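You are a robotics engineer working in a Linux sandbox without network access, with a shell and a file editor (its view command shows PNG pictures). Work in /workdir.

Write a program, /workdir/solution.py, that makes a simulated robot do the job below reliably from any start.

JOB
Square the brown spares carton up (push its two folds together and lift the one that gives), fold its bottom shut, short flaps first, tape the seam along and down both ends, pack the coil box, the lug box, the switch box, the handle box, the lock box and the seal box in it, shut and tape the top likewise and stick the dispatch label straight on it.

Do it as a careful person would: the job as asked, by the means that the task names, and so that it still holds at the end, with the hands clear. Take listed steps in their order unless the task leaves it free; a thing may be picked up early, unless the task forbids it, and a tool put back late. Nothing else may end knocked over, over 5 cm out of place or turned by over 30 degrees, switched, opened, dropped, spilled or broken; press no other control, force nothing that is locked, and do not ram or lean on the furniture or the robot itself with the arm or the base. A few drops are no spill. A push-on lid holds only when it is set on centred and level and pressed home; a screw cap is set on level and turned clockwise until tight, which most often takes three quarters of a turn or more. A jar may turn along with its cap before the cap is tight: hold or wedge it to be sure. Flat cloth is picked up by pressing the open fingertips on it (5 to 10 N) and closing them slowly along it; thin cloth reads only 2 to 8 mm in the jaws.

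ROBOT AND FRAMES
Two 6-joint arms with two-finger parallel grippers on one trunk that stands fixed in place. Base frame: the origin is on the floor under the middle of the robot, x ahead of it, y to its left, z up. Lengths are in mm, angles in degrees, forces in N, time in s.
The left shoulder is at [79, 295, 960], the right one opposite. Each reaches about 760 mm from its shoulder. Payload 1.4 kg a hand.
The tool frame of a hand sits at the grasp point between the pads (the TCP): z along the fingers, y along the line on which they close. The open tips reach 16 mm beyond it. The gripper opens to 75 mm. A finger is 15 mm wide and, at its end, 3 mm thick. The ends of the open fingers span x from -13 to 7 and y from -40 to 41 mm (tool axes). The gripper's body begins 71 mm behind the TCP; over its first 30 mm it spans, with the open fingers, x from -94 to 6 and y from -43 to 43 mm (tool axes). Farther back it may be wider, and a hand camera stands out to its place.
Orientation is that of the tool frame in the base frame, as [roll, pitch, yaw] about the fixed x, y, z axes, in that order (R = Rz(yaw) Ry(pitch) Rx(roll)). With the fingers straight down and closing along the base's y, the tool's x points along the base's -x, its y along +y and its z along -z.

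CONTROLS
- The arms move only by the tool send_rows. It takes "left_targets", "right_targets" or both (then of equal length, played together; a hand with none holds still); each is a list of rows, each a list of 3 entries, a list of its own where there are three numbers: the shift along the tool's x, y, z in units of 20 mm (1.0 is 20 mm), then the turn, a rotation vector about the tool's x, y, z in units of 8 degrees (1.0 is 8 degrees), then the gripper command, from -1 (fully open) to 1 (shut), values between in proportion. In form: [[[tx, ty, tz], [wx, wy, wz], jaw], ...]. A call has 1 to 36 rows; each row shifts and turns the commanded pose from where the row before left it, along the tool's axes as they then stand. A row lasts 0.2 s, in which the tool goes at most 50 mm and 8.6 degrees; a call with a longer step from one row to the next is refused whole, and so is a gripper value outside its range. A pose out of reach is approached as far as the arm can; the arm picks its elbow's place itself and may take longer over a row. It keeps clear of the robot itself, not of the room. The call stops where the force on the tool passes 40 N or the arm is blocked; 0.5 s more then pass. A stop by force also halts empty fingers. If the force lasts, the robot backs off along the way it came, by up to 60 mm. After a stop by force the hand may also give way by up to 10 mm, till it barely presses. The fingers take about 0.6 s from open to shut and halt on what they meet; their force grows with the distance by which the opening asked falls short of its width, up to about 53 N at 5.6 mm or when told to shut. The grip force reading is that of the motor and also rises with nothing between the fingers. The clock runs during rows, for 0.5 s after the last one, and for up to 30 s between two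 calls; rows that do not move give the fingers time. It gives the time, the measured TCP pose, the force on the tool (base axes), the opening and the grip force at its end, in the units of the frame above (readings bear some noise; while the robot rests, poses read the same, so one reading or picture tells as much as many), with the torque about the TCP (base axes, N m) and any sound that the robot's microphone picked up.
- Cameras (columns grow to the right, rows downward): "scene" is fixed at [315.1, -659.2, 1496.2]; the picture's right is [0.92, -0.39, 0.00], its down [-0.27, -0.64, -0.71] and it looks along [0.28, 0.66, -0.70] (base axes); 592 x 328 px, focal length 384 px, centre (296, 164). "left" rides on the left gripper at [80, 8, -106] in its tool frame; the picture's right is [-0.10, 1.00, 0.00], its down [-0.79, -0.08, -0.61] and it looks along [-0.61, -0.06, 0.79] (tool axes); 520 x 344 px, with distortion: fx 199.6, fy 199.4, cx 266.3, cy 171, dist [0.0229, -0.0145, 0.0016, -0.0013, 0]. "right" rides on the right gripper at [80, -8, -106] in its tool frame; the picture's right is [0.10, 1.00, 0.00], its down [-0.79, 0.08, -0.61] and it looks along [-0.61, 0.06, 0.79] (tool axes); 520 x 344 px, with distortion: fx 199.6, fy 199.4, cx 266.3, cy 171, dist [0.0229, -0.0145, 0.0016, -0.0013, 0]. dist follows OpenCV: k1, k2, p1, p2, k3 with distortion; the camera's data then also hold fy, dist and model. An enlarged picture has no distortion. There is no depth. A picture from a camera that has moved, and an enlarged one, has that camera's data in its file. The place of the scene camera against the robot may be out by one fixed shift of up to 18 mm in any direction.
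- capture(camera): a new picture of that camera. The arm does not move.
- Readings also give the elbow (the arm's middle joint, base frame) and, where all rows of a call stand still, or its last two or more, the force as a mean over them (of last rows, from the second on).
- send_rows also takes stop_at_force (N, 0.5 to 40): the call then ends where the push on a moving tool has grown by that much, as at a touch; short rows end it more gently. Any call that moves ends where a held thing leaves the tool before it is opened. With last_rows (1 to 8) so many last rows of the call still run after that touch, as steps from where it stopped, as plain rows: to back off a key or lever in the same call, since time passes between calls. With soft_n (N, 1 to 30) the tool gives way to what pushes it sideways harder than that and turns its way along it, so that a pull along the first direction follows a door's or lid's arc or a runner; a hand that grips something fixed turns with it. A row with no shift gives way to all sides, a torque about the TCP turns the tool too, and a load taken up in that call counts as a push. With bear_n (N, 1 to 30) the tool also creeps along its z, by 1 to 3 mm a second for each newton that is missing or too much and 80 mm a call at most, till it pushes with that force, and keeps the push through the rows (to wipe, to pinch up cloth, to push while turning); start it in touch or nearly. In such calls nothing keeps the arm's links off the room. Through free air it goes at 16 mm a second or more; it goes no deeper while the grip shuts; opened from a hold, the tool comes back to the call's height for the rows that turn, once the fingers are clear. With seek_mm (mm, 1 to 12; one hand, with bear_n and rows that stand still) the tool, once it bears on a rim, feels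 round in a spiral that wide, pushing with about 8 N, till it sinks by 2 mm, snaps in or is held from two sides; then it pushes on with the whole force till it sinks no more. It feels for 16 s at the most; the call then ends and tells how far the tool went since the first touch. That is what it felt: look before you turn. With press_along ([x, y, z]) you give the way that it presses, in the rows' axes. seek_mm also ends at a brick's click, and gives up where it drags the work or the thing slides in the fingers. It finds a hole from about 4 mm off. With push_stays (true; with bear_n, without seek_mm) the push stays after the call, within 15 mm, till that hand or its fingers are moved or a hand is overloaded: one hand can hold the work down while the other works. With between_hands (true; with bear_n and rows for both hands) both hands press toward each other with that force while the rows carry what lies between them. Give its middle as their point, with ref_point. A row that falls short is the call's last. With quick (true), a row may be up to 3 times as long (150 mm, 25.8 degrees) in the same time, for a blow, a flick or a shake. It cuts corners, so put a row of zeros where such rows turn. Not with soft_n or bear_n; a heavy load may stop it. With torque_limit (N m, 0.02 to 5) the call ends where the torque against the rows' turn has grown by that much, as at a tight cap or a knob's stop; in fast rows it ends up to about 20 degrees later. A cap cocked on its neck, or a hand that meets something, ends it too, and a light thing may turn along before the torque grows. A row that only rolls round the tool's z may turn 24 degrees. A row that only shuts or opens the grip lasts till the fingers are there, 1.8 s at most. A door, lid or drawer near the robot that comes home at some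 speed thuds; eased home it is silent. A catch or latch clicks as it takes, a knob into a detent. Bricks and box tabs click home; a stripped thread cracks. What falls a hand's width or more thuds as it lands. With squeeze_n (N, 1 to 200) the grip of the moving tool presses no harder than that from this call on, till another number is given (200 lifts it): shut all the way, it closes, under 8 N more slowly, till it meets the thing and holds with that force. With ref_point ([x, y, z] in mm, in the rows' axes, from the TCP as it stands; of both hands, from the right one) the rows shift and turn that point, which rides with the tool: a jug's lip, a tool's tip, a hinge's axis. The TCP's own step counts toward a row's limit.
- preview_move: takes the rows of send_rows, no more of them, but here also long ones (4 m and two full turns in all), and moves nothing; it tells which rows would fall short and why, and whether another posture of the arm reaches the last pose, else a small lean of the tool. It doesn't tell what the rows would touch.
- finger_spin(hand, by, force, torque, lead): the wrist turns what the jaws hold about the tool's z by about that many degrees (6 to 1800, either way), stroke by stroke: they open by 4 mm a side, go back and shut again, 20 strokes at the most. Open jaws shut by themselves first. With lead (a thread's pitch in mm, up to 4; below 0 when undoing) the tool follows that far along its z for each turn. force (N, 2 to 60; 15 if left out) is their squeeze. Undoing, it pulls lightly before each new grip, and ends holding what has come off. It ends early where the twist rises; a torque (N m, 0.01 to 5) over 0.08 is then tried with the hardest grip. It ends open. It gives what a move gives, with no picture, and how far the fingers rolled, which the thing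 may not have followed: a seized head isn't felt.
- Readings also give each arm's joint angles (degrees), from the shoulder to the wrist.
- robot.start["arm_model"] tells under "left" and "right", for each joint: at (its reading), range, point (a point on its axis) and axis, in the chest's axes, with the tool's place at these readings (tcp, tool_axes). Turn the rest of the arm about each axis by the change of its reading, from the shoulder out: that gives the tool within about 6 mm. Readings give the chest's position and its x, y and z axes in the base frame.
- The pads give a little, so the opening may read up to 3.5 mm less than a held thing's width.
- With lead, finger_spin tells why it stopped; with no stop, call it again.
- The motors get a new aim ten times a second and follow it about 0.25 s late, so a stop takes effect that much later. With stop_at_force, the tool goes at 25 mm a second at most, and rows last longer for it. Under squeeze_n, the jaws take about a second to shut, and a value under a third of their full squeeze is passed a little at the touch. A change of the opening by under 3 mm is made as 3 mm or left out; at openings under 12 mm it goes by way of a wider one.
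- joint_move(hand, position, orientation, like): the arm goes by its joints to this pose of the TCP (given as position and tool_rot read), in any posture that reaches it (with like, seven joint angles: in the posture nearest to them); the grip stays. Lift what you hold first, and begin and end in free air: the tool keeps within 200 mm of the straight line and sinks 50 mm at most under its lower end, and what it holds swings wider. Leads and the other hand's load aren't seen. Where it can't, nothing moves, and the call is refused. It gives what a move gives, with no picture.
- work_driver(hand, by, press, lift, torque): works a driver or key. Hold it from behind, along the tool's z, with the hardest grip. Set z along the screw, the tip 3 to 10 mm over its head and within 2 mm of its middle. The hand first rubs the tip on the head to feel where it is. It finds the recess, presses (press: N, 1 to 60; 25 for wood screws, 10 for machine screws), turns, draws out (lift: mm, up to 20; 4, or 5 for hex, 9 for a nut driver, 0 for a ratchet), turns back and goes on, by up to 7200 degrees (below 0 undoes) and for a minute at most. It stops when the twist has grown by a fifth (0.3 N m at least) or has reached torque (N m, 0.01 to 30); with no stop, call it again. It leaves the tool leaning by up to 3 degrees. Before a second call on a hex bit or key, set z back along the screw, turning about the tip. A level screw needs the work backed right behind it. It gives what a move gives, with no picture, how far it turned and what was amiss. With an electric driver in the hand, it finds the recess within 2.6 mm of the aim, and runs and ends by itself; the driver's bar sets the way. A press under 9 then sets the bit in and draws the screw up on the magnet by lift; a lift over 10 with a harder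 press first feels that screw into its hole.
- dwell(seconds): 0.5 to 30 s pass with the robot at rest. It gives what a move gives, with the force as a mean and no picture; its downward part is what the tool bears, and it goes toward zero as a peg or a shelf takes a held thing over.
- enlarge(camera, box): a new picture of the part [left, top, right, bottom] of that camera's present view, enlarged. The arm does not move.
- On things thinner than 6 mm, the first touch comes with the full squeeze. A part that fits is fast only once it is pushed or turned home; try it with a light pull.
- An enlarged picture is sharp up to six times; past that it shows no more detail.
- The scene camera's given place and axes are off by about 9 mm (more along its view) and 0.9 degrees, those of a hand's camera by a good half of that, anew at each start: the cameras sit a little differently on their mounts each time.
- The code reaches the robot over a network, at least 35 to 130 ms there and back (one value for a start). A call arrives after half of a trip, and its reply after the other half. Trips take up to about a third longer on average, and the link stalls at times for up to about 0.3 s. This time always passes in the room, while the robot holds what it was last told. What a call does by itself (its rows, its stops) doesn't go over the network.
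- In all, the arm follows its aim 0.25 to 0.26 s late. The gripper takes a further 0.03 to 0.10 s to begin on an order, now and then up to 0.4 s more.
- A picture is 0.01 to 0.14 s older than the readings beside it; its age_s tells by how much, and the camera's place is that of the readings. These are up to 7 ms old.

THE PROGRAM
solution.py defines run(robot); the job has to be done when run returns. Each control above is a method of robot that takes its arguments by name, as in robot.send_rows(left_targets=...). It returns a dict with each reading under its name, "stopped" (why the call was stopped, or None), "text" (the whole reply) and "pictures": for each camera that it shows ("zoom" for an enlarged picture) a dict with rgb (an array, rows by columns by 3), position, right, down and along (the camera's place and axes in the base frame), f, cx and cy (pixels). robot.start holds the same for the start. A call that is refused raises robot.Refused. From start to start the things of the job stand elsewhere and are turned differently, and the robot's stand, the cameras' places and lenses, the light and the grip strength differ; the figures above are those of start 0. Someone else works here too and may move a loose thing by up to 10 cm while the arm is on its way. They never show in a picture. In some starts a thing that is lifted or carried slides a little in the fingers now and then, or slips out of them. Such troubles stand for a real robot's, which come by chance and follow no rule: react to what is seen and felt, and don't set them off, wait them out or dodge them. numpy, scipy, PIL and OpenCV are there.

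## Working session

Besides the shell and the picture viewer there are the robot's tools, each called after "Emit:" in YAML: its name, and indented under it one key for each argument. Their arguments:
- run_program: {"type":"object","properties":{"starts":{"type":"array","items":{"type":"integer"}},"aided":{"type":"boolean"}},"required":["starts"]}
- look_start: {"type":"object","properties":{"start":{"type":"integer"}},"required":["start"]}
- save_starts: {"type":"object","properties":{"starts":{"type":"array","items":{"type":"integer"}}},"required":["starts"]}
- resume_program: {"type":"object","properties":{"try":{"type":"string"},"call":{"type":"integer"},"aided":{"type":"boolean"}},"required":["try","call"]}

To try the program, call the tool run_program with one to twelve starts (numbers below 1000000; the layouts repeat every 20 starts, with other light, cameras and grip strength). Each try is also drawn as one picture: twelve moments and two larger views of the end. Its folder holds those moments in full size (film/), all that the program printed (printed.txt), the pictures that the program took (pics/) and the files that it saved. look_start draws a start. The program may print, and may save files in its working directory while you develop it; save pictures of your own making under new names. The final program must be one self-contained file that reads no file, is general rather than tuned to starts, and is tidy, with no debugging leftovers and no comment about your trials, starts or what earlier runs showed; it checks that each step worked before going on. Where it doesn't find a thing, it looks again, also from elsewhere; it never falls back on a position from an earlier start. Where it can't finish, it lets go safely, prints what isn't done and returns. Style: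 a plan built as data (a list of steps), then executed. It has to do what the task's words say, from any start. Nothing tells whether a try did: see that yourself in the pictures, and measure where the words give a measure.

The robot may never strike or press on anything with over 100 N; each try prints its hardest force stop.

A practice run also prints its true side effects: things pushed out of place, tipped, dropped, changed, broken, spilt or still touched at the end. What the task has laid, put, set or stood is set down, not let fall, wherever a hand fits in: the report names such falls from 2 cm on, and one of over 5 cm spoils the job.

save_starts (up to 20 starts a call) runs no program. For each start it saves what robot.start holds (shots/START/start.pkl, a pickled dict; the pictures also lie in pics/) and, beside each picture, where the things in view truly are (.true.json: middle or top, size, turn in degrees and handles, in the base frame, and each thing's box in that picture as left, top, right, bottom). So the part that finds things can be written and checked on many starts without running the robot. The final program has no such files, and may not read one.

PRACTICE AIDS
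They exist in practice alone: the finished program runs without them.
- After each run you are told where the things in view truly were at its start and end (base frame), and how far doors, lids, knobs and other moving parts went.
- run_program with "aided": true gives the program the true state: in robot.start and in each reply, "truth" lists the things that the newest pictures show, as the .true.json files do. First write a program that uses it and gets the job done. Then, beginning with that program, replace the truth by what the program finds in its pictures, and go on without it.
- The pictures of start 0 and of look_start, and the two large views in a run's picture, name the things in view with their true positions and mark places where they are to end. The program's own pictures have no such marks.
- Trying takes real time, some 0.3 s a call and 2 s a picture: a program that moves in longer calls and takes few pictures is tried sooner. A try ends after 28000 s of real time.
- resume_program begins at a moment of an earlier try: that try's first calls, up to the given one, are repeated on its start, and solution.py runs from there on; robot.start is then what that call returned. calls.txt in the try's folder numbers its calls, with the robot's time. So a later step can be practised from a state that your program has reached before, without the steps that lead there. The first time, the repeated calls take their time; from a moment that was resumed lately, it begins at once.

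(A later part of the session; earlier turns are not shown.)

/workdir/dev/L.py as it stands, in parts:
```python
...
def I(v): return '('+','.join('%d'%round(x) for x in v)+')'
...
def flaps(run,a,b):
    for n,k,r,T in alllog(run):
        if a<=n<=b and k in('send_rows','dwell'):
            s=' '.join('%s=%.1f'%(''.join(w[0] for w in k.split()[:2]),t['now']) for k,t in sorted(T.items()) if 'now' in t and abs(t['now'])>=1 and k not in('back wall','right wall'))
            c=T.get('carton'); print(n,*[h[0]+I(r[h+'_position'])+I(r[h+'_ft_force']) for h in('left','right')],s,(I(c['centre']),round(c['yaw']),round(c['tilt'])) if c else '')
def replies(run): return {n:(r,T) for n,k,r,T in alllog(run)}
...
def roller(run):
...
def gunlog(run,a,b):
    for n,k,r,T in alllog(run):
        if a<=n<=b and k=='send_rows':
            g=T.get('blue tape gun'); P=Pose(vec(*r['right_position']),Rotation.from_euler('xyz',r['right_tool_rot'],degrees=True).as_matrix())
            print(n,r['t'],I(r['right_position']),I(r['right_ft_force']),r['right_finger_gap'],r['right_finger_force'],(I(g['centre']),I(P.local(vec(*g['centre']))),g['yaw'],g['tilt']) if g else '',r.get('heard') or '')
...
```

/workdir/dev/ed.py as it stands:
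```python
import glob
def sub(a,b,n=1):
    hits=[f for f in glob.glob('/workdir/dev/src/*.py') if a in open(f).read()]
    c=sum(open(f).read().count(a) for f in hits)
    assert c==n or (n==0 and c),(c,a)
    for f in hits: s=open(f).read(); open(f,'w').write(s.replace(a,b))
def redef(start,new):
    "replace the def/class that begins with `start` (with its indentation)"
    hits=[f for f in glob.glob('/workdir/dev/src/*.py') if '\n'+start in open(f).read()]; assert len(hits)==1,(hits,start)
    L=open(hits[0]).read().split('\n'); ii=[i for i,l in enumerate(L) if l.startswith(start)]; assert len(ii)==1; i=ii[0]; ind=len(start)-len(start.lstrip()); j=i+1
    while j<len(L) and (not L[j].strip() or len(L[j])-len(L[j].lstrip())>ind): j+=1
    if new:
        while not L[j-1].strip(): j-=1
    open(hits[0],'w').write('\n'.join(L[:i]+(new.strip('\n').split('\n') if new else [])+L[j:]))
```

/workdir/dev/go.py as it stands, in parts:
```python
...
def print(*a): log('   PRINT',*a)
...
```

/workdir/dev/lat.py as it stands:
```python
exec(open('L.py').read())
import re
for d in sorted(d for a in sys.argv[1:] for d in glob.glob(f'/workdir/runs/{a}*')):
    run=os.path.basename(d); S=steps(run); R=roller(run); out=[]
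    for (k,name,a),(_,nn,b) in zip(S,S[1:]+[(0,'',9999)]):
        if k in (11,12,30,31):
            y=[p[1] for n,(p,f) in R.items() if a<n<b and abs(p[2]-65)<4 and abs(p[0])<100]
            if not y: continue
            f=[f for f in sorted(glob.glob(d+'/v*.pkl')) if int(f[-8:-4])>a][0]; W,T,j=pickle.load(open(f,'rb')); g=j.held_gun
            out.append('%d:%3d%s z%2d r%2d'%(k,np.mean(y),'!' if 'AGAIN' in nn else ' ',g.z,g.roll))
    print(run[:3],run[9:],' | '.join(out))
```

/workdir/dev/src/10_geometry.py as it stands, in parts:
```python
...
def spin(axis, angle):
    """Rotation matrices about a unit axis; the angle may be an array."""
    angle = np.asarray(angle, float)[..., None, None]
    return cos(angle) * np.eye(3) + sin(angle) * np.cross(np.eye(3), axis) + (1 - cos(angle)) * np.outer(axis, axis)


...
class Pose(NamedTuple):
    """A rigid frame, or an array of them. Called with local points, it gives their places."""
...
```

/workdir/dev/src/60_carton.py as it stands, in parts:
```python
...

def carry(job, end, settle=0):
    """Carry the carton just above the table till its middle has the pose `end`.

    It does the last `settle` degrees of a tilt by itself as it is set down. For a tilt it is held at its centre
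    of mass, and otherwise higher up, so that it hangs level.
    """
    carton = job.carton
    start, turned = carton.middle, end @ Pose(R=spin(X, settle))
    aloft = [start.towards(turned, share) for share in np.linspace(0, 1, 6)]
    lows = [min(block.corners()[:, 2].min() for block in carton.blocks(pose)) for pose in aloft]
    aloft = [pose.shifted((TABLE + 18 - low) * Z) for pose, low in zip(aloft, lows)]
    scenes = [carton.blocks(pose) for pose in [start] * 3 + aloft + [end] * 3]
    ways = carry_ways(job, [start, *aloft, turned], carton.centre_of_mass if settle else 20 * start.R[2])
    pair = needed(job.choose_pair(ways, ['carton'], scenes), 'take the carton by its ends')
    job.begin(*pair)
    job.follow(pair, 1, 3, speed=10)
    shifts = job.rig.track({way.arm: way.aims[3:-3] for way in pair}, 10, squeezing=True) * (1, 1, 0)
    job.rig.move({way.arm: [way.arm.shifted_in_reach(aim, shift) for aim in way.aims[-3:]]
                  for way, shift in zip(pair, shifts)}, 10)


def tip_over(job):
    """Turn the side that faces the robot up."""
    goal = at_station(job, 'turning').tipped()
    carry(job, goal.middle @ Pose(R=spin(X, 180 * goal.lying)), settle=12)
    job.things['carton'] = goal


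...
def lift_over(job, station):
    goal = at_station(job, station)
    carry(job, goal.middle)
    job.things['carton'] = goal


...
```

```bash
cd /workdir/dev; sed -n 80,96p /workdir/runs/097_start84/log.txt | cut -c1-260; cat > y1.py <<'E'
exec(open('L.py').read())
flaps('097_start84',492,506)
R=replies('097_start84')
for n in (501,502,503): 
    r=R[n][0]; print(n,{k:v for k,v in r.items() if k.startswith('right') or k in('t',)})
E
python3 y1.py; sed -n 140,350p src/20_arm.py
```

```text
   EXC act Trouble('stopped in row 7 (right hand): the held thing left the tool; the commanded pose is now the measured one') #479 ['tape', 'fetch_gun', 'shift_gun', 'pick_gun', 'move', 'send']
   PRINT Trouble: stopped in row 7 (right hand): the held thing left the tool; the commanded pose is now the measured one
   seen (424,-143,-33) corner 88  (90,90,90,90) | true bb=90 fb=90 ft=1 lb=91 lw=87 rb=90 c(388,-206,866) -33 90
   NOT OK
== 13 tape the right end of the bottom  #485
   gun (478,-613,-70,0,0) err (-2,1,0) #494
  !! 502 928.2 {'stopped': 'stopped in row 1 (right hand): the force on the tool passed its limit at 40 N (the readings are from after the stop); the commanded pose is now the measured one'}
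   reset left  dt 0.8 moved (0,0,0) F (0,0,0) (1,0,0) 
   reset right  dt 0.9 moved (0,0,0) F (-2,0,2) (0,0,2) 
   EXC act Trouble('stopped in row 1 (right hand): the force on the tool passed its limit at 40 N (the readings are from after the stop); the commanded pose is n #504 ['tape', 'fetch_gun', 'shift_gun', 'pick_gun', 'grip', 'send']
   PRINT Trouble: stopped in row 1 (right hand): the force on the tool passed its limit at 40 N (the readings are from after the stop); the commanded pose is now the measured one
   seen (424,-142,-34) corner 88  (90,90,90,90) | true bb=90 fb=90 ft=1 lb=91 lw=87 rb=90 c(388,-206,866) -33 90
   NOT OK
== 13 tape the right end of the bottom AGAIN 1 #511
   gun (479,-614,-70,0,0) err (-3,2,0) #520
   gun (528,-579,30,0,0) err (-2,0,0) #547
  !! 575 1054.9 {'heard': 'snap'}
492 l(294,214,1083)(0,-1,1) r(316,-418,995)(0,0,0) bb=90.0 fb=90.3 ft=1.7 lb=91.1 rb=90.2 ('(388,-206,866)', -33, 90)
495 l(294,213,1083)(0,0,0) r(435,-545,844)(-1,0,0) ft=1.7 lb=91.1 lw=87.4 rb=90.2 ('(388,-206,866)', -33, 90)
496 l(294,214,1083)(1,0,1) r(434,-546,840)(0,0,0) ft=1.7 lb=91.1 lw=87.4 rb=90.2 ('(388,-206,866)', -33, 90)
498 l(294,214,1083)(0,1,1) r(436,-548,771)(1,1,1) ft=1.7 lb=91.1 lw=87.4 rb=90.2 ('(388,-206,866)', -33, 90)
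499 l(294,214,1083)(1,0,0) r(435,-548,771)(0,0,0) ft=1.7 lb=91.1 lw=87.4 rb=90.2 ('(388,-206,866)', -33, 90)
500 l(294,213,1083)(1,0,1) r(432,-546,769)(-1,0,0) ft=1.7 lb=91.1 lw=87.4 rb=90.2 ('(388,-206,866)', -33, 90)
501 l(294,214,1083)(-1,0,-1) r(431,-547,769)(1,0,1) ft=1.7 lb=91.1 lw=87.4 rb=90.2 ('(388,-206,866)', -33, 90)
502 l(294,213,1083)(0,0,0) r(432,-546,769)(-1,1,1) ft=1.7 lb=91.1 lw=87.4 rb=90.2 ('(388,-206,866)', -33, 90)
505 l(294,213,1083)(0,0,-1) r(432,-546,770)(0,0,0) ft=1.7 lb=91.1 lw=87.4 rb=90.2 ('(388,-206,866)', -33, 90)
506 l(294,213,1083)(1,0,0) r(426,-525,829)(2,-1,0) fb=90.3 ft=1.7 lw=87.4 rb=90.2 ('(388,-206,866)', -33, 90)
501 {'t': 927.1, 'right_position': [430.8, -547.3, 769.2], 'right_tool_rot': [177.4, 41.1, 106.6], 'right_ft_force': [0.8, 0.2, 0.8], 'right_torque': [0.02, 0.01, 0.0], 'right_finger_gap': 61.6, 'right_finger_force': 0.0, 'right_joint angles': [-27.3, 36.2, 0.0, 115.7, -4.8, 116.2, 37.2], 'right_elbow': [216.1, -380.8, 1173.1], "right joints allow a turn about the tool's z of": [80.0, -160.0]}
502 {'t': 928.2, 'right_position': [431.8, -546.3, 769.2], 'right_tool_rot': [177.1, 40.9, 106.7], 'right_ft_force': [-1.4, 0.6, 1.0], 'right_mean force': [-0.18, 0.69, 1.56], 'right_torque': [-0.01, -0.14, 0.03], 'right_finger_gap': 22.0, 'right_finger_force': 59.7, 'right_joint angles': [-27.3, 36.2, 0.0, 115.6, -4.8, 115.8, 37.1], 'right_elbow': [216.1, -380.8, 1173.1], "right joints allow a turn about the tool's z of": [80.0, -160.0]}
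503 {'t': 929.0, 'right_position': [432.0, -546.2, 769.3], 'right_tool_rot': [177.1, 40.9, 106.8], 'right_ft_force': [-1.5, 0.1, 2.3], 'right_torque': [-0.02, 0.02, -0.01], 'right_finger_gap': 22.0, 'right_finger_force': 1.9, 'right_joint angles': [-27.3, 36.1, 0.0, 115.6, -4.8, 115.7, 37.0], 'right_elbow': [216.1, -380.8, 1173.1]}
        axes = np.array([frame.R @ axis for frame, axis in zip(frames, JOINT_AXES)])
        origins = np.array([frame.p for frame in frames])

        def torques(point, push):
            return dot(axes, np.cross(point - origins, push)) / 1000

        own = sum(torques(frames[link](centre), weight * Z) * (np.arange(6) <= link)
                  for link, centre, weight in LINK_WEIGHTS)
        return own, torques(tool.p, force) + axes @ torque + torques(tool(self.load.centre), self.load.weight * Z)

    def true_joints(self, motor, force=ZERO, torque=ZERO):
        return motor + self.offset - self.flex * JOINT_GIVE * sum(self.efforts(motor, force, torque))

    def command_for(self, aim):
        """The pose to command so that the soft joints come to rest at an aim."""
        q = self.solve(aim.pose)
        own, extra = self.efforts(q, aim.force, aim.torque)
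        motor = q - self.offset + JOINT_GIVE * (self.flex * (own + extra) + extra) + self.trim
        if self.margin(q) < -6:
            raise Trouble(f'a place is out of reach of the {self.name} hand')
        return self.tool(np.clip(motor, JOINT_LOW, JOINT_HIGH)).shifted(-self.shift)

    @property
    def motor(self):
        return self.solve(self.reading.shifted(self.shift))

    @property
    def q(self):
        return self.true_joints(self.motor, self.aim.force, self.aim.torque)

    @property
    def pose(self):
        return self.tool(self.q)

    def is_at(self, aim):
        return (self.aim.pose.distance(aim.pose) < 1).all()


# ------------------------------------------------------------------------------------------------------ motion

ROW_LIMIT = vec(48, 8.3)    # length and angle of one row
ROWS_PER_CALL = 36


class Rig:
    """Moves the two arms."""

    def __init__(self, robot):
        self.robot = robot
        self.left, self.right = self.arms = Arm('left'), Arm('right')
        self.reply = None
        self.sounds = []
        self.losses = 0    # how often something has slipped out of a hand
        self.note(robot.start)
        for arm in self.arms:
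            self.resume(arm)

    def note(self, reply):
        self.reply = reply
        if reply.get('heard'):
            self.sounds.append(str(reply['heard']))
        for arm in self.arms:
            turn = Rotation.from_euler('xyz', reply[f'{arm.name}_tool_rot'], degrees=True)
            arm.reading = Pose(vec(*reply[f'{arm.name}_position']), turn.as_matrix())

    @staticmethod
    def resume(arm):
        """Take up from where the arm is."""
        arm.command, arm.trim = arm.reading, np.zeros(6)
        arm.aim = Aim(arm.tool(np.clip(arm.true_joints(arm.motor), JOINT_LOW, JOINT_HIGH)))

    def reset(self, arm):
        """Relax an arm where it is. Rows go from the robot's last command, which is not known after a fault."""
        self.resume(arm)
        pose = arm.command_for(arm.aim)
        turn = Rotation.from_matrix(pose.R).as_euler('xyz', degrees=True)
        with suppress(self.robot.Refused):
            self.note(self.robot.joint_move(hand=arm.name, position=pose.p.tolist(), orientation=turn.tolist(),
                                            like=self.reply[f'{arm.name}_joint angles']))
            arm.command = arm.reading if self.reply['stopped'] else pose

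    def opening(self, arm):
        return self.reply[f'{arm.name}_finger_gap']

    def send(self, commands, **options):
        """Play equally long lists of commanded poses, one list for each arm that moves."""
        for first in range(0, max(map(len, commands.values())), ROWS_PER_CALL):
            targets = {}
            for arm, poses in commands.items():
                rows = targets[f'{arm.name}_targets'] = []
                for pose in poses[first:first + ROWS_PER_CALL]:
                    step, arm.command = arm.command.inverse() @ pose, pose
                    rows.append([(step.p / 20).tolist(), (to_rotvec(step.R) / 8).tolist(), 1 - 2 * arm.gap / OPEN])
            self.note(self.robot.send_rows(**targets, **options))
            fault = self.reply['stopped'] or next((key for key in self.reply if 'out of reach' in key), None)
            if fault:
                self.losses += 'left the tool' in fault
                for arm in self.arms:
                    self.reset(arm)
                raise Trouble(fault)

    def move(self, paths, speed=30, **options):
        """Take each arm straight through its list of aims, in step with the other, at `speed` mm a row."""
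        pace = vec(speed, min(speed / 3, 8))
        commands = {arm: [arm.command] for arm in paths}
        stations = {arm: [arm.aim] + list(path) for arm, path in paths.items()}
        for leg in range(max(map(len, paths.values()))):
            ends = {arm: (aims[min(leg, len(aims) - 1)], aims[min(leg + 1, len(aims) - 1)])
                    for arm, aims in stations.items()}
            rows = max(max(arm.command_for(a).distance(arm.command_for(b)) / pace) for arm, (a, b) in ends.items())
            for share in np.linspace(0, 1, int(rows) + 2)[1:]:
                poses = {arm: arm.command_for(a.towards(b, share)) for arm, (a, b) in ends.items()}
                self.append_rows(commands, poses)
        for arm, aims in stations.items():
            arm.aim = aims[-1]
        self.send({arm: poses[1:] for arm, poses in commands.items()}, **options)

    @staticmethod
    def append_rows(commands, poses):
        """Extend the commands to the given poses in as many rows as the row limit calls for."""
        rows = int(max((commands[arm][-1].distance(pose) / ROW_LIMIT).max() for arm, pose in poses.items())) + 1
        for arm, pose in poses.items():
            last = commands[arm][-1]
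            commands[arm] += [last.towards(pose, row / rows) for row in range(1, rows + 1)]

    def track(self, paths, speed, part=TIP, normal=ZERO, squeezing=False):
        """Move in contact, making up at each aim for the last one's error; gives the shifts that this took.

        What the arms yield along the normal of a surface, or to a thing squeezed between them, is left as it is.
        """
        shifts = np.zeros((len(paths), 3))
        for aims in zip(*paths.values()):
            self.move({arm: [arm.shifted_in_reach(aim, shift)] for arm, aim, shift in zip(paths, aims, shifts)}, speed)
            wanted = np.array([aim.pose(part) for aim in aims])
            errors = wanted - [arm.pose(part) for arm in paths]
            if norm(errors).max() > 45:
                raise Trouble('something holds a hand back')
            normal = unit(wanted[0] - wanted[1]) if squeezing else normal
            yielded = (errors - squeezing * errors.mean(axis=0)) @ normal
            shifts = np.clip(shifts + 0.7 * (errors - np.outer(yielded, normal)), -20, 20)
        return shifts

    def settle(self, *arms):
        """In free air, make up for what friction has left between the hands and their aims."""
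        for _ in range(3):
            off = [arm for arm in arms if (arm.pose.distance(arm.aim.pose) > (1.5, 1.0)).any()]
            if not off:
                return
            for arm in off:
                arm.trim = np.clip(arm.trim + 0.8 * (arm.solve(arm.aim.pose) - arm.q), -2, 2)
            self.move({arm: [arm.aim] for arm in off})

    def grip(self, arm, gap, squeeze=200):
        """Open or shut the jaws; gives the opening that they reach."""
        arm.gap = float(gap)
        self.send({arm: [arm.command] * 3}, squeeze_n=squeeze)
        return self.opening(arm)

    def wait(self, seconds):
        self.note(self.robot.dwell(seconds=seconds))

    def other(self, arm):
        return self.right if arm is self.left else self.left

    def route(self, arm, goal, blocks):
        """Joint angles that lead to a goal clear of the blocks and of the other arm."""
        start, other = arm.solve(arm.aim.pose), self.other(arm).balls(self.other(arm).q)

        def room(q):
            balls = arm.balls(q)
            outreach = dot(arm.frames(q)[-1].p - arm.base, spin(Z, q[..., 0])[..., 0]) - 20
            return np.min([clearance(balls, blocks), separation(balls, other) - 25, arm.elbow_room(balls), outreach], axis=0)

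        def sampled(corners):
            return np.concatenate([np.linspace(a, b, int(abs(b - a).max() / 3) + 2)[1:]
                                   for a, b in zip(corners, corners[1:])])

        def raised(q, share):
            return q + share * (vec(q[0], -25, 95, 60, 0, q[5]) - q)

        shares = sorted(itertools.product((0, 0.2, 0.45, 0.7, 1), repeat=2), key=sum)
        detours = [[raised(start, a), raised(goal, b)] for a, b in shares]
        scatter = np.random.default_rng(0).normal(0, 25, (60, 6))
        detours += [[np.clip(raised((start + goal) / 2, 0.5) + d, JOINT_LOW + 5, JOINT_HIGH - 5)] for d in scatter]
        at_start, at_goal = room(start), room(goal)
        for wanted in (30, 12, 3):
            for detour in detours:
                path = sampled([start, *detour, goal])
                near_ends = np.minimum(at_start + 0.5 * abs(path - start).max(axis=1),
                                       at_goal + 0.5 * abs(path - goal).max(axis=1))
                if (room(path) >= np.minimum(wanted, near_ends - 4)).all():
                    return path
        raise Trouble(f'no free way for the {arm.name} arm')

    def swing(self, arm, goal, blocks, speed=45):
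        """Go through free air to some joint angles."""
        if arm.margin(goal) < -1:
            raise Trouble(f'a place is out of reach of the {arm.name} hand')
        if abs(goal - arm.solve(arm.aim.pose)).max() < 0.1:
            return
        arm.trim = np.zeros(6)
        commands = {arm: [arm.command]}
        poses = [arm.command_for(Aim(arm.tool(q))) for q in self.route(arm, goal, blocks)]
        for pose, following in zip(poses, poses[1:]):
            if (commands[arm][-1].distance(following) > ROW_LIMIT * speed / 48).any():
                self.append_rows(commands, {arm: pose})
        self.append_rows(commands, {arm: poses[-1]})
        arm.aim = Aim(arm.tool(goal))
        self.send({arm: commands[arm][1:] + poses[-1:]})
```

```bash
cd /workdir/dev; cat > y_.py <<'E'
from ed import *
sub('''def carry(job, end, settle=0):
    """Carry the carton just above the table till its middle has the pose `end`.
''','''def carry(job, goal, end, settle=0):
    """Carry the carton just above the table to a goal, where its middle has the pose `end`.
''')
sub("""squeezing=True) * (1, 1, 0)
""","""squeezing=True) * (1, 1, 0)
    job.things['carton'] = goal
""")
sub("""    carry(job, goal.middle @ Pose(R=spin(X, 180 * goal.lying)), settle=12)
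    job.things['carton'] = goal
""","""    carry(job, goal, goal.middle @ Pose(R=spin(X, 180 * goal.lying)), settle=12)
""")
sub("""    carry(job, goal.middle)
    job.things['carton'] = goal
""","""    carry(job, goal, goal.middle)
""")
E
python3 y_.py; grep -n "carry(" src/*.py; cat src/70_taping.py
```

```text
src/60_carton.py:216:def carry(job, goal, end, settle=0):
src/60_carton.py:241:    carry(job, goal, goal.middle @ Pose(R=spin(X, 180 * goal.lying)), settle=12)
src/60_carton.py:263:    carry(job, goal, goal.middle)
# ------------------------------------------------------------------------------------------------- the tape gun

GUN_WEIGHT, GUN_CENTRE, HANDLE = 4.0, vec(-18, -15, 0), vec(-85, -27, -3)
GUN_BALLS = ([(x, -27, 0, 17) for x in (-180, -150, -120)] + [(30 * cos(a), 30 * sin(a), 0, 33) for a in range(0, 360, 60)]
             + [(x, y, z, r) for x, y, r in ((72, -45, 22), (104, -60, 14)) for z in (-15, 15)])
TAPING_GRIP = Pose(HANDLE, fingers(0, 15, 180))


@dataclass(frozen=True)
class HeldGun:
    """The gun in a tool, by how far it has shifted and turned in the jaws."""
    tool: Pose
    x: float = 0.0
    z: float = 0.0
    roll: float = 0.0
    pitch: float = 0.0

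    @property
    def in_tool(self):
        slip = Pose(HANDLE + (self.x, 0, self.z), spin(Y, self.pitch) @ spin(X, self.roll)) @ Pose(-HANDLE)
        return TAPING_GRIP.inverse() @ slip

    def solids(self):
        return Gun.outline(self.tool @ self.in_tool)

    def screens(self, camera):
        return Gun.side_plate(self.tool @ self.in_tool, camera)


def gun_load(in_tool):
    return Load(tuple(placed(in_tool, GUN_BALLS)), GUN_WEIGHT, in_tool(GUN_CENTRE))


def locate_gun(job):
    """Look for the gun, from more and other places if it is not known to lie on its side."""
    tidy = 'gun' in job.things and not (job.attempt or job.things['gun'].roll)
    views, job.right.gap = [], 0
    for q in lookouts(job)[:2 if tidy else 4][::1 if tidy else -1]:
        job.swing(job.right, q)
        views.append(job.cameras.take(job.right))
    job.things['gun'] = find_gun(views + [job.cameras.take()], job.carton)
    return job.things['gun']


def gun_way(job, grip, place, goal=None, cost=0.0):
    """The way down to the gun, down to a goal for it, and off it there."""
    goal = goal or place
    first, last, out = Aim(place.middle @ grip), Aim(goal.middle @ grip), goal.middle.R @ place.middle.R[2]
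    aims = [first.shifted(70 * Z), first, last.shifted(70 * Z), last, last.shifted(70 * out)]
    return Way(job.right, aims, OPEN if place.on_edge else 62, cost, (grip, goal))


def pick_gun(job, way):
    """Take the gun up after a last look at it."""
    planned, (grip, _) = job.things['gun'], way.note
    job.begin(way)
    evidence = gun_evidence([job.cameras.take(job.right)], job.carton)
    gun = evidence.fit([planned], x=4, y=4, yaw=2)
    leeway = min(job.attempt + 2 * bool(gun.roll), 3)    # a gun that has rolled over is known less well
    if evidence.support(gun) < 0.75 - 0.08 * leeway or not gun.is_near(planned, 15 + 6 * leeway, 8 + 4 * leeway):
        raise Trouble('the tape gun has been moved')
    grasp = Aim(gun.middle @ grip)
    job.rig.move({job.right: [grasp.shifted(35 * Z), grasp]}, 15)
    job.rig.settle(job.right)
    if job.right.pose.p[2] > grasp.pose.p[2] + 9:
        job.rig.move({job.right: [way.aims[0]]}, 12)
        raise Trouble('a finger has come down on the tape gun')
    if job.rig.grip(job.right, 0) < 18:
        raise Trouble('the jaws missed the tape gun')
    del job.things['gun']
    job.right.load = gun_load(grip.inverse())
    job.rig.move({job.right: [way.aims[0]]}, 12)


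def put_gun(job, way):
    """Set the gun down at the goal of a way, let the table take its weight, and let go."""
    arm, (over, down, away), (_, goal) = job.right, way.aims[2:], way.note
    job.swing(arm, over.pose)
    job.rig.move({arm: [down.shifted(12 * Z)]}, 12)
    job.rig.settle(arm)
    job.rig.move({arm: [down]}, 6)
    arm.aim, arm.load = Aim.at(down.pose(arm.load.centre), down.pose.R, GUN_WEIGHT * Z, arm.load.centre), Load()
    job.things['gun'] = goal
    job.rig.move({arm: [down]}, 6)
    job.rig.grip(arm, way.gap)
    job.rig.move({arm: [away]}, 20)


def gun_grips(gun):
    """Grips on the lying gun, with their costs: on its handle, and on the roll if that stands on edge."""
    middle, R = gun.middle, gun.foot.R @ spin(spin(Y, gun.rise) @ X, wrap(gun.roll, 90))
    plate = 28 * (cos(gun.roll) < -0.7)    # upside down, the side plate covers so much more of the handle
    spots = [(middle(HANDLE + along * X), heading, 0.5 * gun.on_edge - along / 100)
             for along, heading in ((-plate, 0), (-45, 180), (-85, 180))]
    spots += [(middle.p + height * R[:, 2], heading, height / 40 - 0.9) for height in (36, 44) for heading in (0, 180)] * gun.on_edge
    for (point, heading, cost), lean, tilt in itertools.product(spots, range(0, 73, 8), range(-24, 25, 8)):
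        allowance = tilt / 3 * R[:, 1] if gun.on_edge else abs(tilt) / 5 * Z    # for the lower one of the fingertips
        tool = Pose(point + allowance, R @ spin(X, -tilt) @ fingers(heading, lean))
        yield middle.inverse() @ tool, cost + abs(tilt) / 25 + lean / 200


def shifting_ways(job, goal):
    """Ways to take the gun to a goal or part of the way; a gun that has rolled over is tipped towards its side."""
    gun = job.things['gun']
    grips = [(grip, cost) for grip, cost in gun_grips(gun) if job.rate(gun_way(job, grip, gun), ['gun']) > 0]
    unpropped = replace(gun, roll=90 * round(gun.roll / 90), rise=0)
    stops = [(unpropped.towards(goal, share), 9 - 4 * share) for share in (1, 0.6, 0.3)]
    if gun.roll:
        rolls = [0.45 * unpropped.roll] if gun.on_edge else [-102, -88, 88, 102]
        stops += [(replace(goal, yaw=goal.yaw + turn, roll=roll), abs(turn) / 100 + (abs(roll) > 90))
                  for turn in range(-120, 31, 30) for roll in rolls]
    for stop, detour in stops:
        if stop.is_near(goal, 1, 1) or stop.room(job.obstacles('gun')) > 15:
            yield from (gun_way(job, grip, gun, stop, cost + detour) for grip, cost in grips)


def dragging_holds(job):
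    """Approaches to a hold that will do to drag the gun: around its roller, or with a finger under its handle."""
    gun = job.things['gun']
    roller = gun.middle(ROLLER) + 10 * Z
    for lean in (0, 20, 40, 60):
        hold = Aim(Pose(roller, fingers(bearing(job.right, roller), lean)))
        yield Way(job.right, [hold.shifted(height * Z) for height in (70, 35, 0)], 56, 1 + lean / 150)
    spots = gun.middle([(x, -27, 0) for x in (-105, -135, -160)]) + 10 * Z
    for spot, toe, roll in itertools.product(spots[spots[:, 2] > TABLE + 37], range(-40, 41, 10), (-90, 90)):
        R = fingers(bearing(job.right, spot) + toe, 74, roll)
        hold, back = Aim(Pose(spot, R)), -50 * R[:, 2] * (1, 1, 0)
        yield Way(job.right, [hold.shifted(back + 60 * Z), hold.shifted(back), hold], 66, abs(R[:, 2] @ gun.foot.R[:, 0]))


def dragging_ways(job):
    """Ways to draw the gun into the open."""
    gun, holds = job.things['gun'], [hold for hold in dragging_holds(job) if job.rate(hold, ['gun'], []) > 0]
    for x, y in itertools.product(range(-10, -191, -60), range(-120, 121, 60)):
        goal = gun.moved_to(gun.x + x, gun.y + y, gun.yaw)
        if min(goal.x, goal.middle(ROLLER)[0] + 40) > job.edge + 70 and goal.room(job.obstacles('gun')) > 15:
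            detour = norm((goal.foot.p - gun_rest(job).p)[:2]) / 100
            for hold in holds:
                leaving = [aim.relaxed().shifted(vec(x, y, 0)) for aim in hold.aims[::-1]]
                yield hold._replace(aims=hold.aims + leaving, cost=hold.cost + detour, note=goal)


def drag_gun(job):
    way = needed(job.choose(dragging_ways(job), ['gun'], [job.things['gun'].blocks()[2:]] * 3), 'move the tape gun')
    job.begin(way)
    for stage in (1, 2):
        job.follow([way], stage, stage + 1, 8)
        job.rig.settle(way.arm)
    job.rig.grip(way.arm, 0)
    job.follow([way], 3, 4)
    job.things['gun'] = way.note
    job.rig.grip(way.arm, way.gap)
    job.follow([way], 4)


def shift_gun(job, goal):
    """Bring the gun to a goal, or at least nearer to it or to where it can be gripped."""
    way = job.choose(shifting_ways(job, goal), ['gun'], [])
    if way:
        pick_gun(job, way)
        put_gun(job, way)
    else:
        drag_gun(job)


def handy_place(job):
    """A place near its own where the gun can be taken and left with the grip for taping."""
    home = job.gun_place
    places = [(home.moved_to(home.x + x, home.y + y, home.yaw + turn), norm(vec(x, y)) / 200 + turn / 150)
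              for x, y, turn in itertools.product(range(0, -200, -25), range(0, 200, 25), range(0, 71, 10))]
    ways = [gun_way(job, TAPING_GRIP, place, cost=cost) for place, cost in places if place.x > job.edge + 80]
    return needed(job.choose(ways, ['gun'], []), 'take the tape gun').note[1]


def fetch_gun(job):
    for _ in range(5):
        gun = locate_gun(job)
        way = gun_way(job, TAPING_GRIP, gun)
        if not gun.roll and job.rate(way, ['gun']) > 0.2:
            pick_gun(job, way)
            job.held_gun = HeldGun(job.right.pose)
            return job.rest(job.right)
        shift_gun(job, handy_place(job))


def see_held_gun(job):
    """See how the gun sits in the jaws."""
    if not has_gun(job):
        raise Trouble('the tape gun has slipped out of the jaws')
    guess = replace(job.held_gun, tool=job.right.pose)
    evidence = Evidence(job.look_at_load(job.right, guess), 'tape blue', 'table carton pale dark')
    job.held_gun = evidence.fit([guess], x=3, z=3, roll=2, pitch=2)
    if abs(job.held_gun.roll) > 8:    # more than the flat jaws allow
        job.held_gun = evidence.fit([replace(guess, roll=0)], x=3, z=3, pitch=2)
    job.right.load = gun_load(job.held_gun.in_tool)


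def has_gun(job):
    return job.right.load.weight > 0 and job.rig.opening(job.right) > 15


def lay_gun_down(job):
    if has_gun(job):
        see_held_gun(job)
        put_gun(job, gun_way(job, job.held_gun.in_tool.inverse(), handy_place(job)))
    elif not gun_down(job):
        shift_gun(job, handy_place(job))


def gun_down(job):
    return not job.right.load.weight and locate_gun(job).is_near(handy_place(job), 40, 20)


def return_gun(job):
    if not job.things['gun'].is_near(job.gun_place, 15, 8):
        shift_gun(job, job.gun_place)


def gun_returned(job):
    return locate_gun(job).is_near(job.gun_place, 20, 12)


# ------------------------------------------------------------------------------------------------------ taping

ROLLING_FORCE = 7
ROLLING = LONG_HINGE + BOARD / 2 + ROLLER_RADIUS    # the height of the roller's axis on the seam
BESIDE = LENGTH / 2 + BOARD + ROLLER_RADIUS         # and how far out it is on an end wall


class Stretch(NamedTuple):
    """A part of the tape's course: where the roller's axis goes in the carton's frame and how the gun may stand there.

    The aims lie a little in front of the seam, since the wrist gives way sideways under the roller's load.
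    At the left end the gun's blade faces the wall, and only a strong lean keeps it from cutting the tape short.
    """
    start: np.ndarray
    end: np.ndarray
    normal: np.ndarray
    leans: tuple
    skews: tuple = (0,)


STRETCHES = {'right half': Stretch(vec(102, -4, ROLLING), vec(-5, -3, ROLLING), Z, (-10, -18, -25, 5)),
             'left half': Stretch(vec(10, -2, ROLLING), vec(-103, -2, ROLLING), Z, (10, 0, 20)),
             'right end': Stretch(vec(BESIDE, -2, 2), vec(BESIDE, -2, 40), X, (-22, -15, -32, -8)),
             'left end': Stretch(vec(-BESIDE, -4, 42), vec(-BESIDE, -4, 3), -X, (56, 50), (0, 3, 6))}


def rolling_way(job, stretch, lean, skew):
    middle, gun = job.carton.middle, job.held_gun.in_tool
    normal = middle.R @ stretch.normal
    R = spin(normal, skew) @ middle.R @ spin(Y, -lean) @ np.column_stack([-Z, X, -Y]) @ gun.R.T
    first, last = (Aim.at(middle(point), R, -ROLLING_FORCE * normal, gun(ROLLER)) for point in stretch[:2])
    touch = first.towards(last, 0.06).relaxed()    # well off the edge, over which the roller would run away
    aims = [touch.shifted(25 * normal), touch, first, last, last.relaxed(), last.relaxed().shifted(22 * normal + 6 * Z)]
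    return Way(job.right, aims, cost=stretch.leans.index(lean) / 20 + skew ** 2 / 45, note=(lean, skew))


def rolling_ways(job, stretch):
    return [rolling_way(job, stretch, lean, skew) for lean in stretch.leans for skew in stretch.skews]


def shutting_ways(job):
    """Ways to press both long flaps down with the open left hand."""
    for lean in (38, 46, 54):
        R = fingers(job.carton.yaw, lean)
        aims = [Aim.against(job.carton.lid((-64, 0, height)), R, -Z, force)
                for height, force in ((75, 0), (40, 0), (20, 10), (0, 20), (0, 24), (0, 18))]
        if job.carton.front == 90:
            aims[2:5] = aims[5].relaxed(), aims[5], aims[5]
        yield Way(job.left, aims, OPEN, lean / 100)


def steadying_ways(job):
    """Ways to hold the carton down by its back flap."""
    for along, toe, lean in itertools.product((0, 30, 60), (0, 25, 50, 75), (35, 50, 62)):
        press = Aim.against(job.carton.lid((along, 52, 0)), fingers(job.carton.yaw - toe, lean), -Z, 18)
        yield Way(job.left, [press.relaxed().shifted(40 * Z), press.relaxed()] + [press] * 4, cost=lean / 200 + along / 300)


def tape(job, name):
    """Roll a stretch of tape on while the left hand holds the carton down."""
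    stretch, rig = STRETCHES[name], job.rig
    if has_gun(job) and (job.strokes == 2 or job.merit(rolling_ways(job, stretch), ['carton']) < -5):
        lay_gun_down(job)    # for a better grip
    if not has_gun(job):
        fetch_gun(job)
        see_carton(job)
    holds = steadying_ways(job) if name.startswith('left') else shutting_ways(job)
    hold, way = needed(job.choose_pair([*holds, *rolling_ways(job, stretch)], ['carton']), f'tape the {name}')
    job.begin(*((hold,) if job.carton.front < 90 else (way, hold)))
    job.follow([hold], 1, speed=10)
    job.update_carton(front=90, back=90, left=90, right=90)
    job.begin(way)
    see_held_gun(job)
    _, touch, first, last, *leaving = rolling_way(job, stretch, *way.note).aims
    pressed = hold.aims[-1]
    braced = Aim.at(pressed.pose(TIP), pressed.pose.R, pressed.force - 0.6 * first.force * (1, 1, 0))
    rig.move({job.left: [pressed, braced], job.right: [touch, first]}, 8)
    normal, count = unit(first.force), int(norm(stretch.end - stretch.start) / 18) + 2
    stroke = [first.towards(last, share) for share in (*np.linspace(0, 1, count), 1)]
    job.strokes += 1
    rig.track({job.right: stroke}, 8, job.held_gun.in_tool(ROLLER), normal)
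    rig.move({job.left: [pressed], job.right: leaving}, 10)
    if name.startswith('right'):
        job.rest(job.right)    # the tape is cut on the way, while the carton is still held
    rig.move({job.left: [pressed.relaxed(), hold.aims[0]]}, 12)


def tape_shows(job, stretch):
    """Whether a stretch has a stronger colour than the card beside it, seen from rest or else from closer by."""
    middle = job.carton.middle
    along = np.linspace(stretch.start, stretch.end, 9)[:, None] * (1, 0, 1) - ROLLER_RADIUS * stretch.normal
    points, normal = middle(along + vec(-11, 11, -42, 42)[:, None] * Y), middle.R @ stretch.normal
    seen = np.zeros(len(points), bool)
    for look in range(3):
        peering = look and job.peer_at(points.mean(axis=(0, 1)), normal, 3 * job.attempt + look)
        for view in [job.cameras.take(peering)] if peering else job.look(job.carton, 0):
            red, green, blue = np.moveaxis(view.sample(cv2.blur(view.rgb, (3, 3)), points) + 1, -1, 0)
            tint = np.log(red ** 2 / green / blue)
            clear = view.sample(view.free, points).min(axis=1) * (unit(view.pose.p - points[0, 0]) @ normal > 0.08)
            seen |= (tint[:, :2].min(axis=1) - tint[:, 2:].mean(axis=1)) * clear > 0.12
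            log('   tint',look,I(100*(tint[:, :2].min(axis=1) - tint[:, 2:].mean(axis=1)) * clear))
        if seen.all():
            break
    job.rest()
    return (~seen).sum() < min(job.strokes, 4)    # what has been rolled twice may stay hidden in places


def taped(job, name):
    """Whether the flaps stay down and the tape shows along a stretch."""
    if name == 'right half':
        see_carton(job, [replace(job.carton, front=55, back=55)], corner=2)
    else:
        see_carton(job)
    if job.carton.front < 90 or not job.strokes or not tape_shows(job, STRETCHES[name]):
        return False
    job.strokes = 0
    return True
```

```bash
cd /workdir/dev; W=150 N=100 ./sm 097_start89 | grep -v "seen\|NOT OK\|EXC act Trouble('stopped" | head -60
```

```text
# 097_start89
== 12 tape the left half of the bottom  #303
  !! 330 628.7 {'heard': 'thud'}
   !! DROPPED (489,-385,1183)
   hands off #334 l(291,215,1082) e(5,-1,1) F(0,-1,1) g0 r(492,-384,1173) e(7,-2,30) F(0,0,0) g0 bb=90 fb=90 lb=92 lw=87 c(372,-239,866) -34 90
== 19 pack the coil box  #579
  !! 622 1136.0 {'stopped': 'stopped in row 4 (right hand): the held thing left the tool; the commanded pose is now the measured one'}
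== 20 pack the lug box  #675
  !! 725 1260.7 {'stopped': 'stopped in row 4 (right hand): the held thing left the tool; the commanded pose is now the measured one'}
== 25 pack the seal box  #943
  !! 961 1571.0 {'stopped': 'stopped in row 14 (left hand): the held thing left the tool; the commanded pose is now the measured one', 'heard': 'thud'
== 29 fetch the tape gun again  #1080
  !! 1093 1804.4 {'stopped': 'stopped in row 34 (right hand): the held thing left the tool; the commanded pose is now the measured one', 'heard': 'thu
== 31 tape the left half of the top  #1163
== 31 tape the left half of the top AGAIN 1 #1194
== 33 tape the left end of the top  #1245
== 33 tape the left end of the top AGAIN 1 #1272
== 33 tape the left end of the top AGAIN 2 #1297
  !! 1328 2259.4 {'stopped': 'stopped in row 4 (right hand): the held thing left the tool; the commanded pose is now the measured one', 'heard': 'thud
== 33 tape the left end of the top AGAIN 2 #1343
  !! 1393 2363.7 {'stopped': 'stopped in row 7 (right hand): the held thing left the tool; the commanded pose is now the measured one', 'heard': 'thud
== 33 tape the left end of the top AGAIN 2 #1408
  !! 1452 2456.6 {'stopped': 'stopped in row 4 (right hand): the held thing left the tool; the commanded pose is now the measured one'}
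== 33 tape the left end of the top AGAIN 2 #1469
  !! 1531 2602.8 {'stopped': 'stopped in row 29 (right hand): the held thing left the tool; the commanded pose is now the measured one', 'heard': 'sna
   EXC done Trouble('stopped in row 29 (right hand): the held thing left the tool; the commanded pose is now the measured one') #1533 ['taped', 'see_c
== 33 tape the left end of the top AGAIN 2 #1533
== 38 rub it down  #1677
FINISHED real 3985 s
```

```bash
cd /workdir/dev; sed -n '/== 31 /,/== 34/p' /workdir/runs/097_start89/log.txt | grep "==\|tint\|snap" | cut -c1-120; ls /workdir/runs/097_start89/ | grep -v pkl; ls /workdir/runs/097_start89/film | tail -4; python3 lat.py 097
```

```text
== 31 tape the left half of the top  #1163
  !! 1185 1990.6 {'heard': 'snap'}
   tint 0 (0,0,0,0,0,-1,-1,-1,-1)
   tint 0 (71,70,13,0,-1,-2,0,-1,-3)
   tint 1 (5,5,2,-2,-1,-2,-2,0,-2)
   tint 2 (54,46,6,-2,-1,-2,-1,-1,-6)
== 31 tape the left half of the top AGAIN 1 #1194
  !! 1214 2044.2 {'heard': 'snap'}
   tint 0 (0,0,0,0,0,0,34,34,36)
   tint 0 (72,70,67,66,63,57,51,42,39)
== 32 tape the right end of the top  #1219
  !! 1235 2077.7 {'heard': 'snap'}
   tint 0 (0,0,0,0,0,0,0,0,0)
   tint 0 (0,0,0,0,0,0,0,0,0)
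   tint 1 (79,75,71,68,66,65,65,67,67)
== 33 tape the left end of the top  #1245
   tint 0 (3,-4,-10,-10,-9,-7,-2,0,6)
   tint 0 (-2,1,-1,-1,0,-1,-1,5,104)
   tint 1 (0,-1,-1,-2,-1,-1,0,15,71)
   tint 2 (0,-1,-1,-1,-1,1,14,56,102)
== 33 tape the left end of the top AGAIN 1 #1272
   tint 0 (-4,-7,-10,-11,-10,-8,-1,-1,2)
   tint 0 (-3,0,0,-3,-1,-2,-2,4,103)
   tint 1 (1,0,1,2,1,1,5,25,77)
   tint 2 (-3,-2,-1,-1,-1,-1,4,39,96)
== 33 tape the left end of the top AGAIN 2 #1297
   tint 0 (0,0,0,0,0,0,0,0,0)
   tint 0 (-1,0,-1,0,-1,-2,-3,25,110)
   tint 0 (0,0,0,0,0,0,0,0,0)
   tint 1 (-2,-1,-1,-1,0,1,12,54,104)
   tint 2 (0,-2,0,0,1,7,25,80,114)
== 33 tape the left end of the top AGAIN 2 #1343
   tint 0 (0,0,-9,-10,-10,-5,3,4,16)
   tint 0 (-3,1,-2,-2,-4,0,-2,9,104)
   tint 0 (-2,-9,-15,-17,-15,-13,-11,0,5)
   tint 1 (-3,-2,0,0,0,0,5,34,94)
   tint 2 (-2,-1,-1,-1,1,1,18,65,108)
== 33 tape the left end of the top AGAIN 2 #1408
   tint 0 (0,0,0,0,0,0,0,0,0)
   tint 0 (-1,-2,-2,-2,-3,-1,-1,37,107)
   tint 0 (0,0,0,0,0,0,0,0,0)
   tint 1 (-1,0,0,-1,-2,1,11,50,98)
   tint 2 (-3,-2,-2,-2,-3,1,22,79,108)
== 33 tape the left end of the top AGAIN 2 #1469
  !! 1528 2588.7 {'heard': 'snap, rip'}
  !! 1531 2602.8 {'stopped': 'stopped in row 29 (right hand): the held thing left the tool; the commanded pose is now th
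== 33 tape the left end of the top AGAIN 2 #1533
   tint 0 (36,42,38,29,43,25,15,16,14)
   tint 0 (107,105,101,100,100,96,91,95,107)
== 34 lay the tape gun down again  #1600
calls.txt
film
film.png
log.txt
pics
printed.txt
solution.py
08_2231s.png
09_2394s.png
10_2618s.png
11_2928s.png
097 78 11:  3  z 6 r-2 | 12: -1  z 6 r 0 | 30:  0  z 7 r 0 | 31: -1  z 7 r 1
097 83 11:  3  z 6 r-3 | 12:  0  z 6 r-3 | 30:  0  z 1 r 2 | 31:  0  z 1 r 3
097 84 11:  9! z 2 r-3 | 11:  5  z 2 r-3 | 12:  5  z 0 r 1 | 30:  0  z 6 r-1 | 31:  2  z 6 r 0
097 85 11:  0  z 7 r 0 | 12: -1  z 7 r 0 | 30:  0  z 3 r 1 | 31: -1  z 3 r 1
097 86 11: -3  z 0 r 5 | 12: -7! z 0 r 4 | 12: -5  z 0 r 4 | 30:  0  z-3 r 5 | 31: -2  z-3 r 5
097 87 11:  0  z 4 r 0 | 12: -2  z 6 r-1 | 30: -1! z 6 r 0 | 30: -2  z 6 r 0 | 31: -1  z 6 r 1
097 88 11:  2  z 0 r 0 | 12: -1  z 0 r 0 | 30:  0  z 4 r 0 | 31: -1  z 4 r 0
097 89 11:  6  z 3 r 1 | 12:  3  z 4 r 1 | 30:-177  z 9 r 3 | 31:-87! z 8 r 2 | 31:-38  z 8 r 2
097 90 11:  0  z 0 r 2 | 12:  1  z 1 r 4
097 91 11:  2  z 3 r 3 | 12:  2  z 5 r 4 | 30:  0  z 3 r 2 | 31:  3  z 6 r 0
```

```bash
cd /workdir/dev; cat > y1.py <<'E'
exec(open('L.py').read())
ro=roller('097_start89')
for a,b in ((1250,1266),(1515,1531)):
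  for n in range(a,b):
    if n in ro: print(n,I(ro[n][0]),I(ro[n][1]))
  print()
gunlog('097_start89',1252,1264); print(); gunlog('097_start89',1518,1530)
print(); flaps('097_start89',1252,1264)
E
python3 y1.py; sed -n '/== 29 /,/== 34/p' /workdir/runs/097_start89/log.txt | grep "==\|held" | grep -v "stopped" | cut -c1-140
```

```text
1250 (-144,-5,36) (0,0,-4)
1251 (-147,-5,36) (0,1,-4)
1254 (-124,-16,35) (-8,4,-3)
1255 (-124,-16,35) (-5,4,-4)
1256 (-123,-12,29) (-6,3,-3)
1257 (-122,-12,13) (-6,3,-2)
1258 (-121,-14,1) (-6,3,-2)
1259 (-123,-14,-1) (-5,3,-3)
1260 (-139,-16,2) (0,0,-5)
1261 (-139,-15,3) (1,1,-4)
1262 (-139,-15,3) (1,-1,-4)
1263 (90,-351,63) (0,0,-5)

1516 (-144,-2,38) (0,1,-4)
1517 (-144,-2,38) (0,0,-3)
1518 (-145,1,39) (0,0,-4)
1519 (-147,-1,39) (1,0,-4)
1522 (-124,-2,37) (-7,4,-4)
1523 (-124,-2,37) (-6,5,-4)
1524 (-123,2,31) (-6,5,-3)
1525 (-123,-1,17) (-6,3,-2)
1526 (-122,-1,5) (-6,4,-3)
1527 (-122,-1,4) (-5,4,-2)
1528 (-137,-4,3) (0,-1,-4)
1529 (-137,-4,3) (0,0,-4)
1530 (-137,-4,3) (0,-1,-3)

1254 2116.8 (195,-41,987) (-8,4,-3) 21.9 50.8 ('(238,-74,958)', '(58,-16,10)', -32.0, 90) 
1255 2117.6 (195,-41,987) (-5,4,-4) 21.9 51.4 ('(238,-74,958)', '(58,-16,10)', -32.0, 90) 
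1256 2118.6 (196,-40,979) (-6,3,-3) 21.9 51.2 ('(239,-72,951)', '(58,-16,11)', -32.0, 90) 
1257 2119.8 (195,-40,965) (-6,3,-2) 21.9 51.4 ('(240,-73,936)', '(59,-17,11)', -31.0, 91) 
1258 2120.8 (194,-41,950) (-6,3,-2) 21.9 51.0 ('(239,-74,923)', '(58,-18,10)', -31.0, 91) 
1259 2121.6 (194,-41,950) (-5,3,-3) 21.9 51.0 ('(239,-74,922)', '(59,-18,10)', -31.0, 91) 
1260 2123.8 (177,-28,954) (0,0,-5) 21.9 51.4 ('(224,-64,924)', '(63,-18,10)', -33.0, 89) 
1261 2127.6 (177,-28,954) (1,1,-4) 21.9 51.3 ('(223,-64,924)', '(63,-18,9)', -33.0, 89) 
1262 2130.8 (177,-28,954) (1,-1,-4) 21.9 50.7 ('(223,-64,924)', '(63,-18,9)', -33.0, 89) 
1263 2137.3 (378,-529,1052) (0,0,-5) 21.9 51.7 ('(367,-537,981)', '(70,-13,10)', 92.0, 89) 

1518 2573.6 (182,-6,987) (0,0,-4) 21.9 51.2 ('(226,-44,959)', '(61,-18,9)', -34.0, 88) 
1519 2578.6 (182,-6,987) (1,0,-4) 21.9 50.7 ('(225,-44,959)', '(61,-17,8)', -34.0, 88) 
1522 2581.6 (207,-22,985) (-7,4,-4) 21.9 50.7 ('(246,-57,958)', '(57,-15,9)', -35.0, 86) rip
1523 2582.3 (206,-22,985) (-6,5,-4) 21.9 51.1 ('(246,-57,958)', '(57,-15,9)', -35.0, 86) 
1524 2583.6 (206,-21,978) (-6,5,-3) 21.9 51.4 ('(247,-56,952)', '(57,-16,9)', -35.0, 86) rip
1525 2584.7 (205,-22,964) (-6,3,-2) 21.9 51.1 ('(246,-58,938)', '(57,-17,9)', -35.0, 87) 
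1526 2585.7 (204,-23,952) (-6,4,-3) 21.9 50.7 ('(246,-59,926)', '(58,-18,9)', -35.0, 86) rip
1527 2586.5 (204,-23,950) (-5,4,-2) 21.9 51.4 ('(246,-59,925)', '(58,-18,10)', -35.0, 86) 
1528 2588.7 (190,-11,952) (0,-1,-4) 21.9 51.3 ('(233,-51,924)', '(63,-18,8)', -36.0, 85) snap, rip
1529 2592.5 (190,-11,952) (0,0,-4) 21.9 51.5 ('(233,-51,924)', '(63,-18,8)', -36.0, 85) 
1530 2595.7 (190,-11,952) (0,-1,-3) 21.9 51.3 ('(233,-51,924)', '(63,-18,8)', -36.0, 85) 

1254 l(435,-122,856)(3,-1,20) r(195,-41,987)(-8,4,-3) bt=90.3 ft=90.3 lt=90.0 lw=87.5 rt=90.0 ('(455,-105,792)', -34, 90)
1255 l(435,-122,856)(2,-2,21) r(195,-41,987)(-5,4,-4) bt=90.3 ft=90.3 lt=90.0 lw=87.5 rt=90.0 ('(455,-105,792)', -34, 90)
1256 l(435,-122,856)(3,-2,19) r(196,-40,979)(-6,3,-3) bt=90.3 ft=90.3 lt=90.0 lw=87.5 rt=90.0 ('(455,-105,792)', -34, 90)
1257 l(435,-122,856)(2,-1,20) r(195,-40,965)(-6,3,-2) bt=90.3 ft=90.3 lt=90.0 lw=87.5 rt=90.0 ('(455,-105,792)', -34, 90)
1258 l(435,-122,856)(4,-1,19) r(194,-41,950)(-6,3,-2) bt=90.3 ft=90.3 lt=90.0 lw=87.5 rt=90.0 ('(455,-105,792)', -34, 90)
1259 l(435,-122,856)(3,-2,20) r(194,-41,950)(-5,3,-3) bt=90.3 ft=90.3 lt=90.0 lw=87.5 rt=90.0 ('(455,-105,792)', -34, 90)
1260 l(438,-122,859)(-1,0,19) r(177,-28,954)(0,0,-5) bt=90.3 ft=90.3 lt=90.0 lw=87.5 rt=90.0 ('(455,-105,792)', -34, 90)
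1261 l(441,-126,896)(0,0,-1) r(177,-28,954)(1,1,-4) bt=90.3 ft=90.3 lt=90.0 lw=87.5 rt=90.0 ('(455,-105,792)', -34, 90)
1262 l(290,215,1076)(1,0,0) r(177,-28,954)(1,-1,-4) bt=90.3 ft=90.3 lt=90.0 lw=87.5 rt=90.0 ('(455,-105,792)', -34, 90)
1263 l(290,215,1076)(1,0,0) r(378,-529,1052)(0,0,-5) bt=90.3 ft=90.3 lt=90.0 lw=87.5 rt=90.0 ('(455,-105,792)', -34, 90)
== 29 fetch the tape gun again  #1080
== 29 fetch the tape gun again  #1095
== 30 tape the right half of the top  #1138
== 31 tape the left half of the top  #1163
== 31 tape the left half of the top AGAIN 1 #1194
== 32 tape the right end of the top  #1219
== 33 tape the left end of the top  #1245
== 33 tape the left end of the top AGAIN 1 #1272
== 33 tape the left end of the top AGAIN 2 #1297
== 33 tape the left end of the top AGAIN 2 #1343
== 33 tape the left end of the top AGAIN 2 #1408
== 33 tape the left end of the top AGAIN 2 #1469
== 33 tape the left end of the top AGAIN 2 #1533
== 34 lay the tape gun down again  #1600
```

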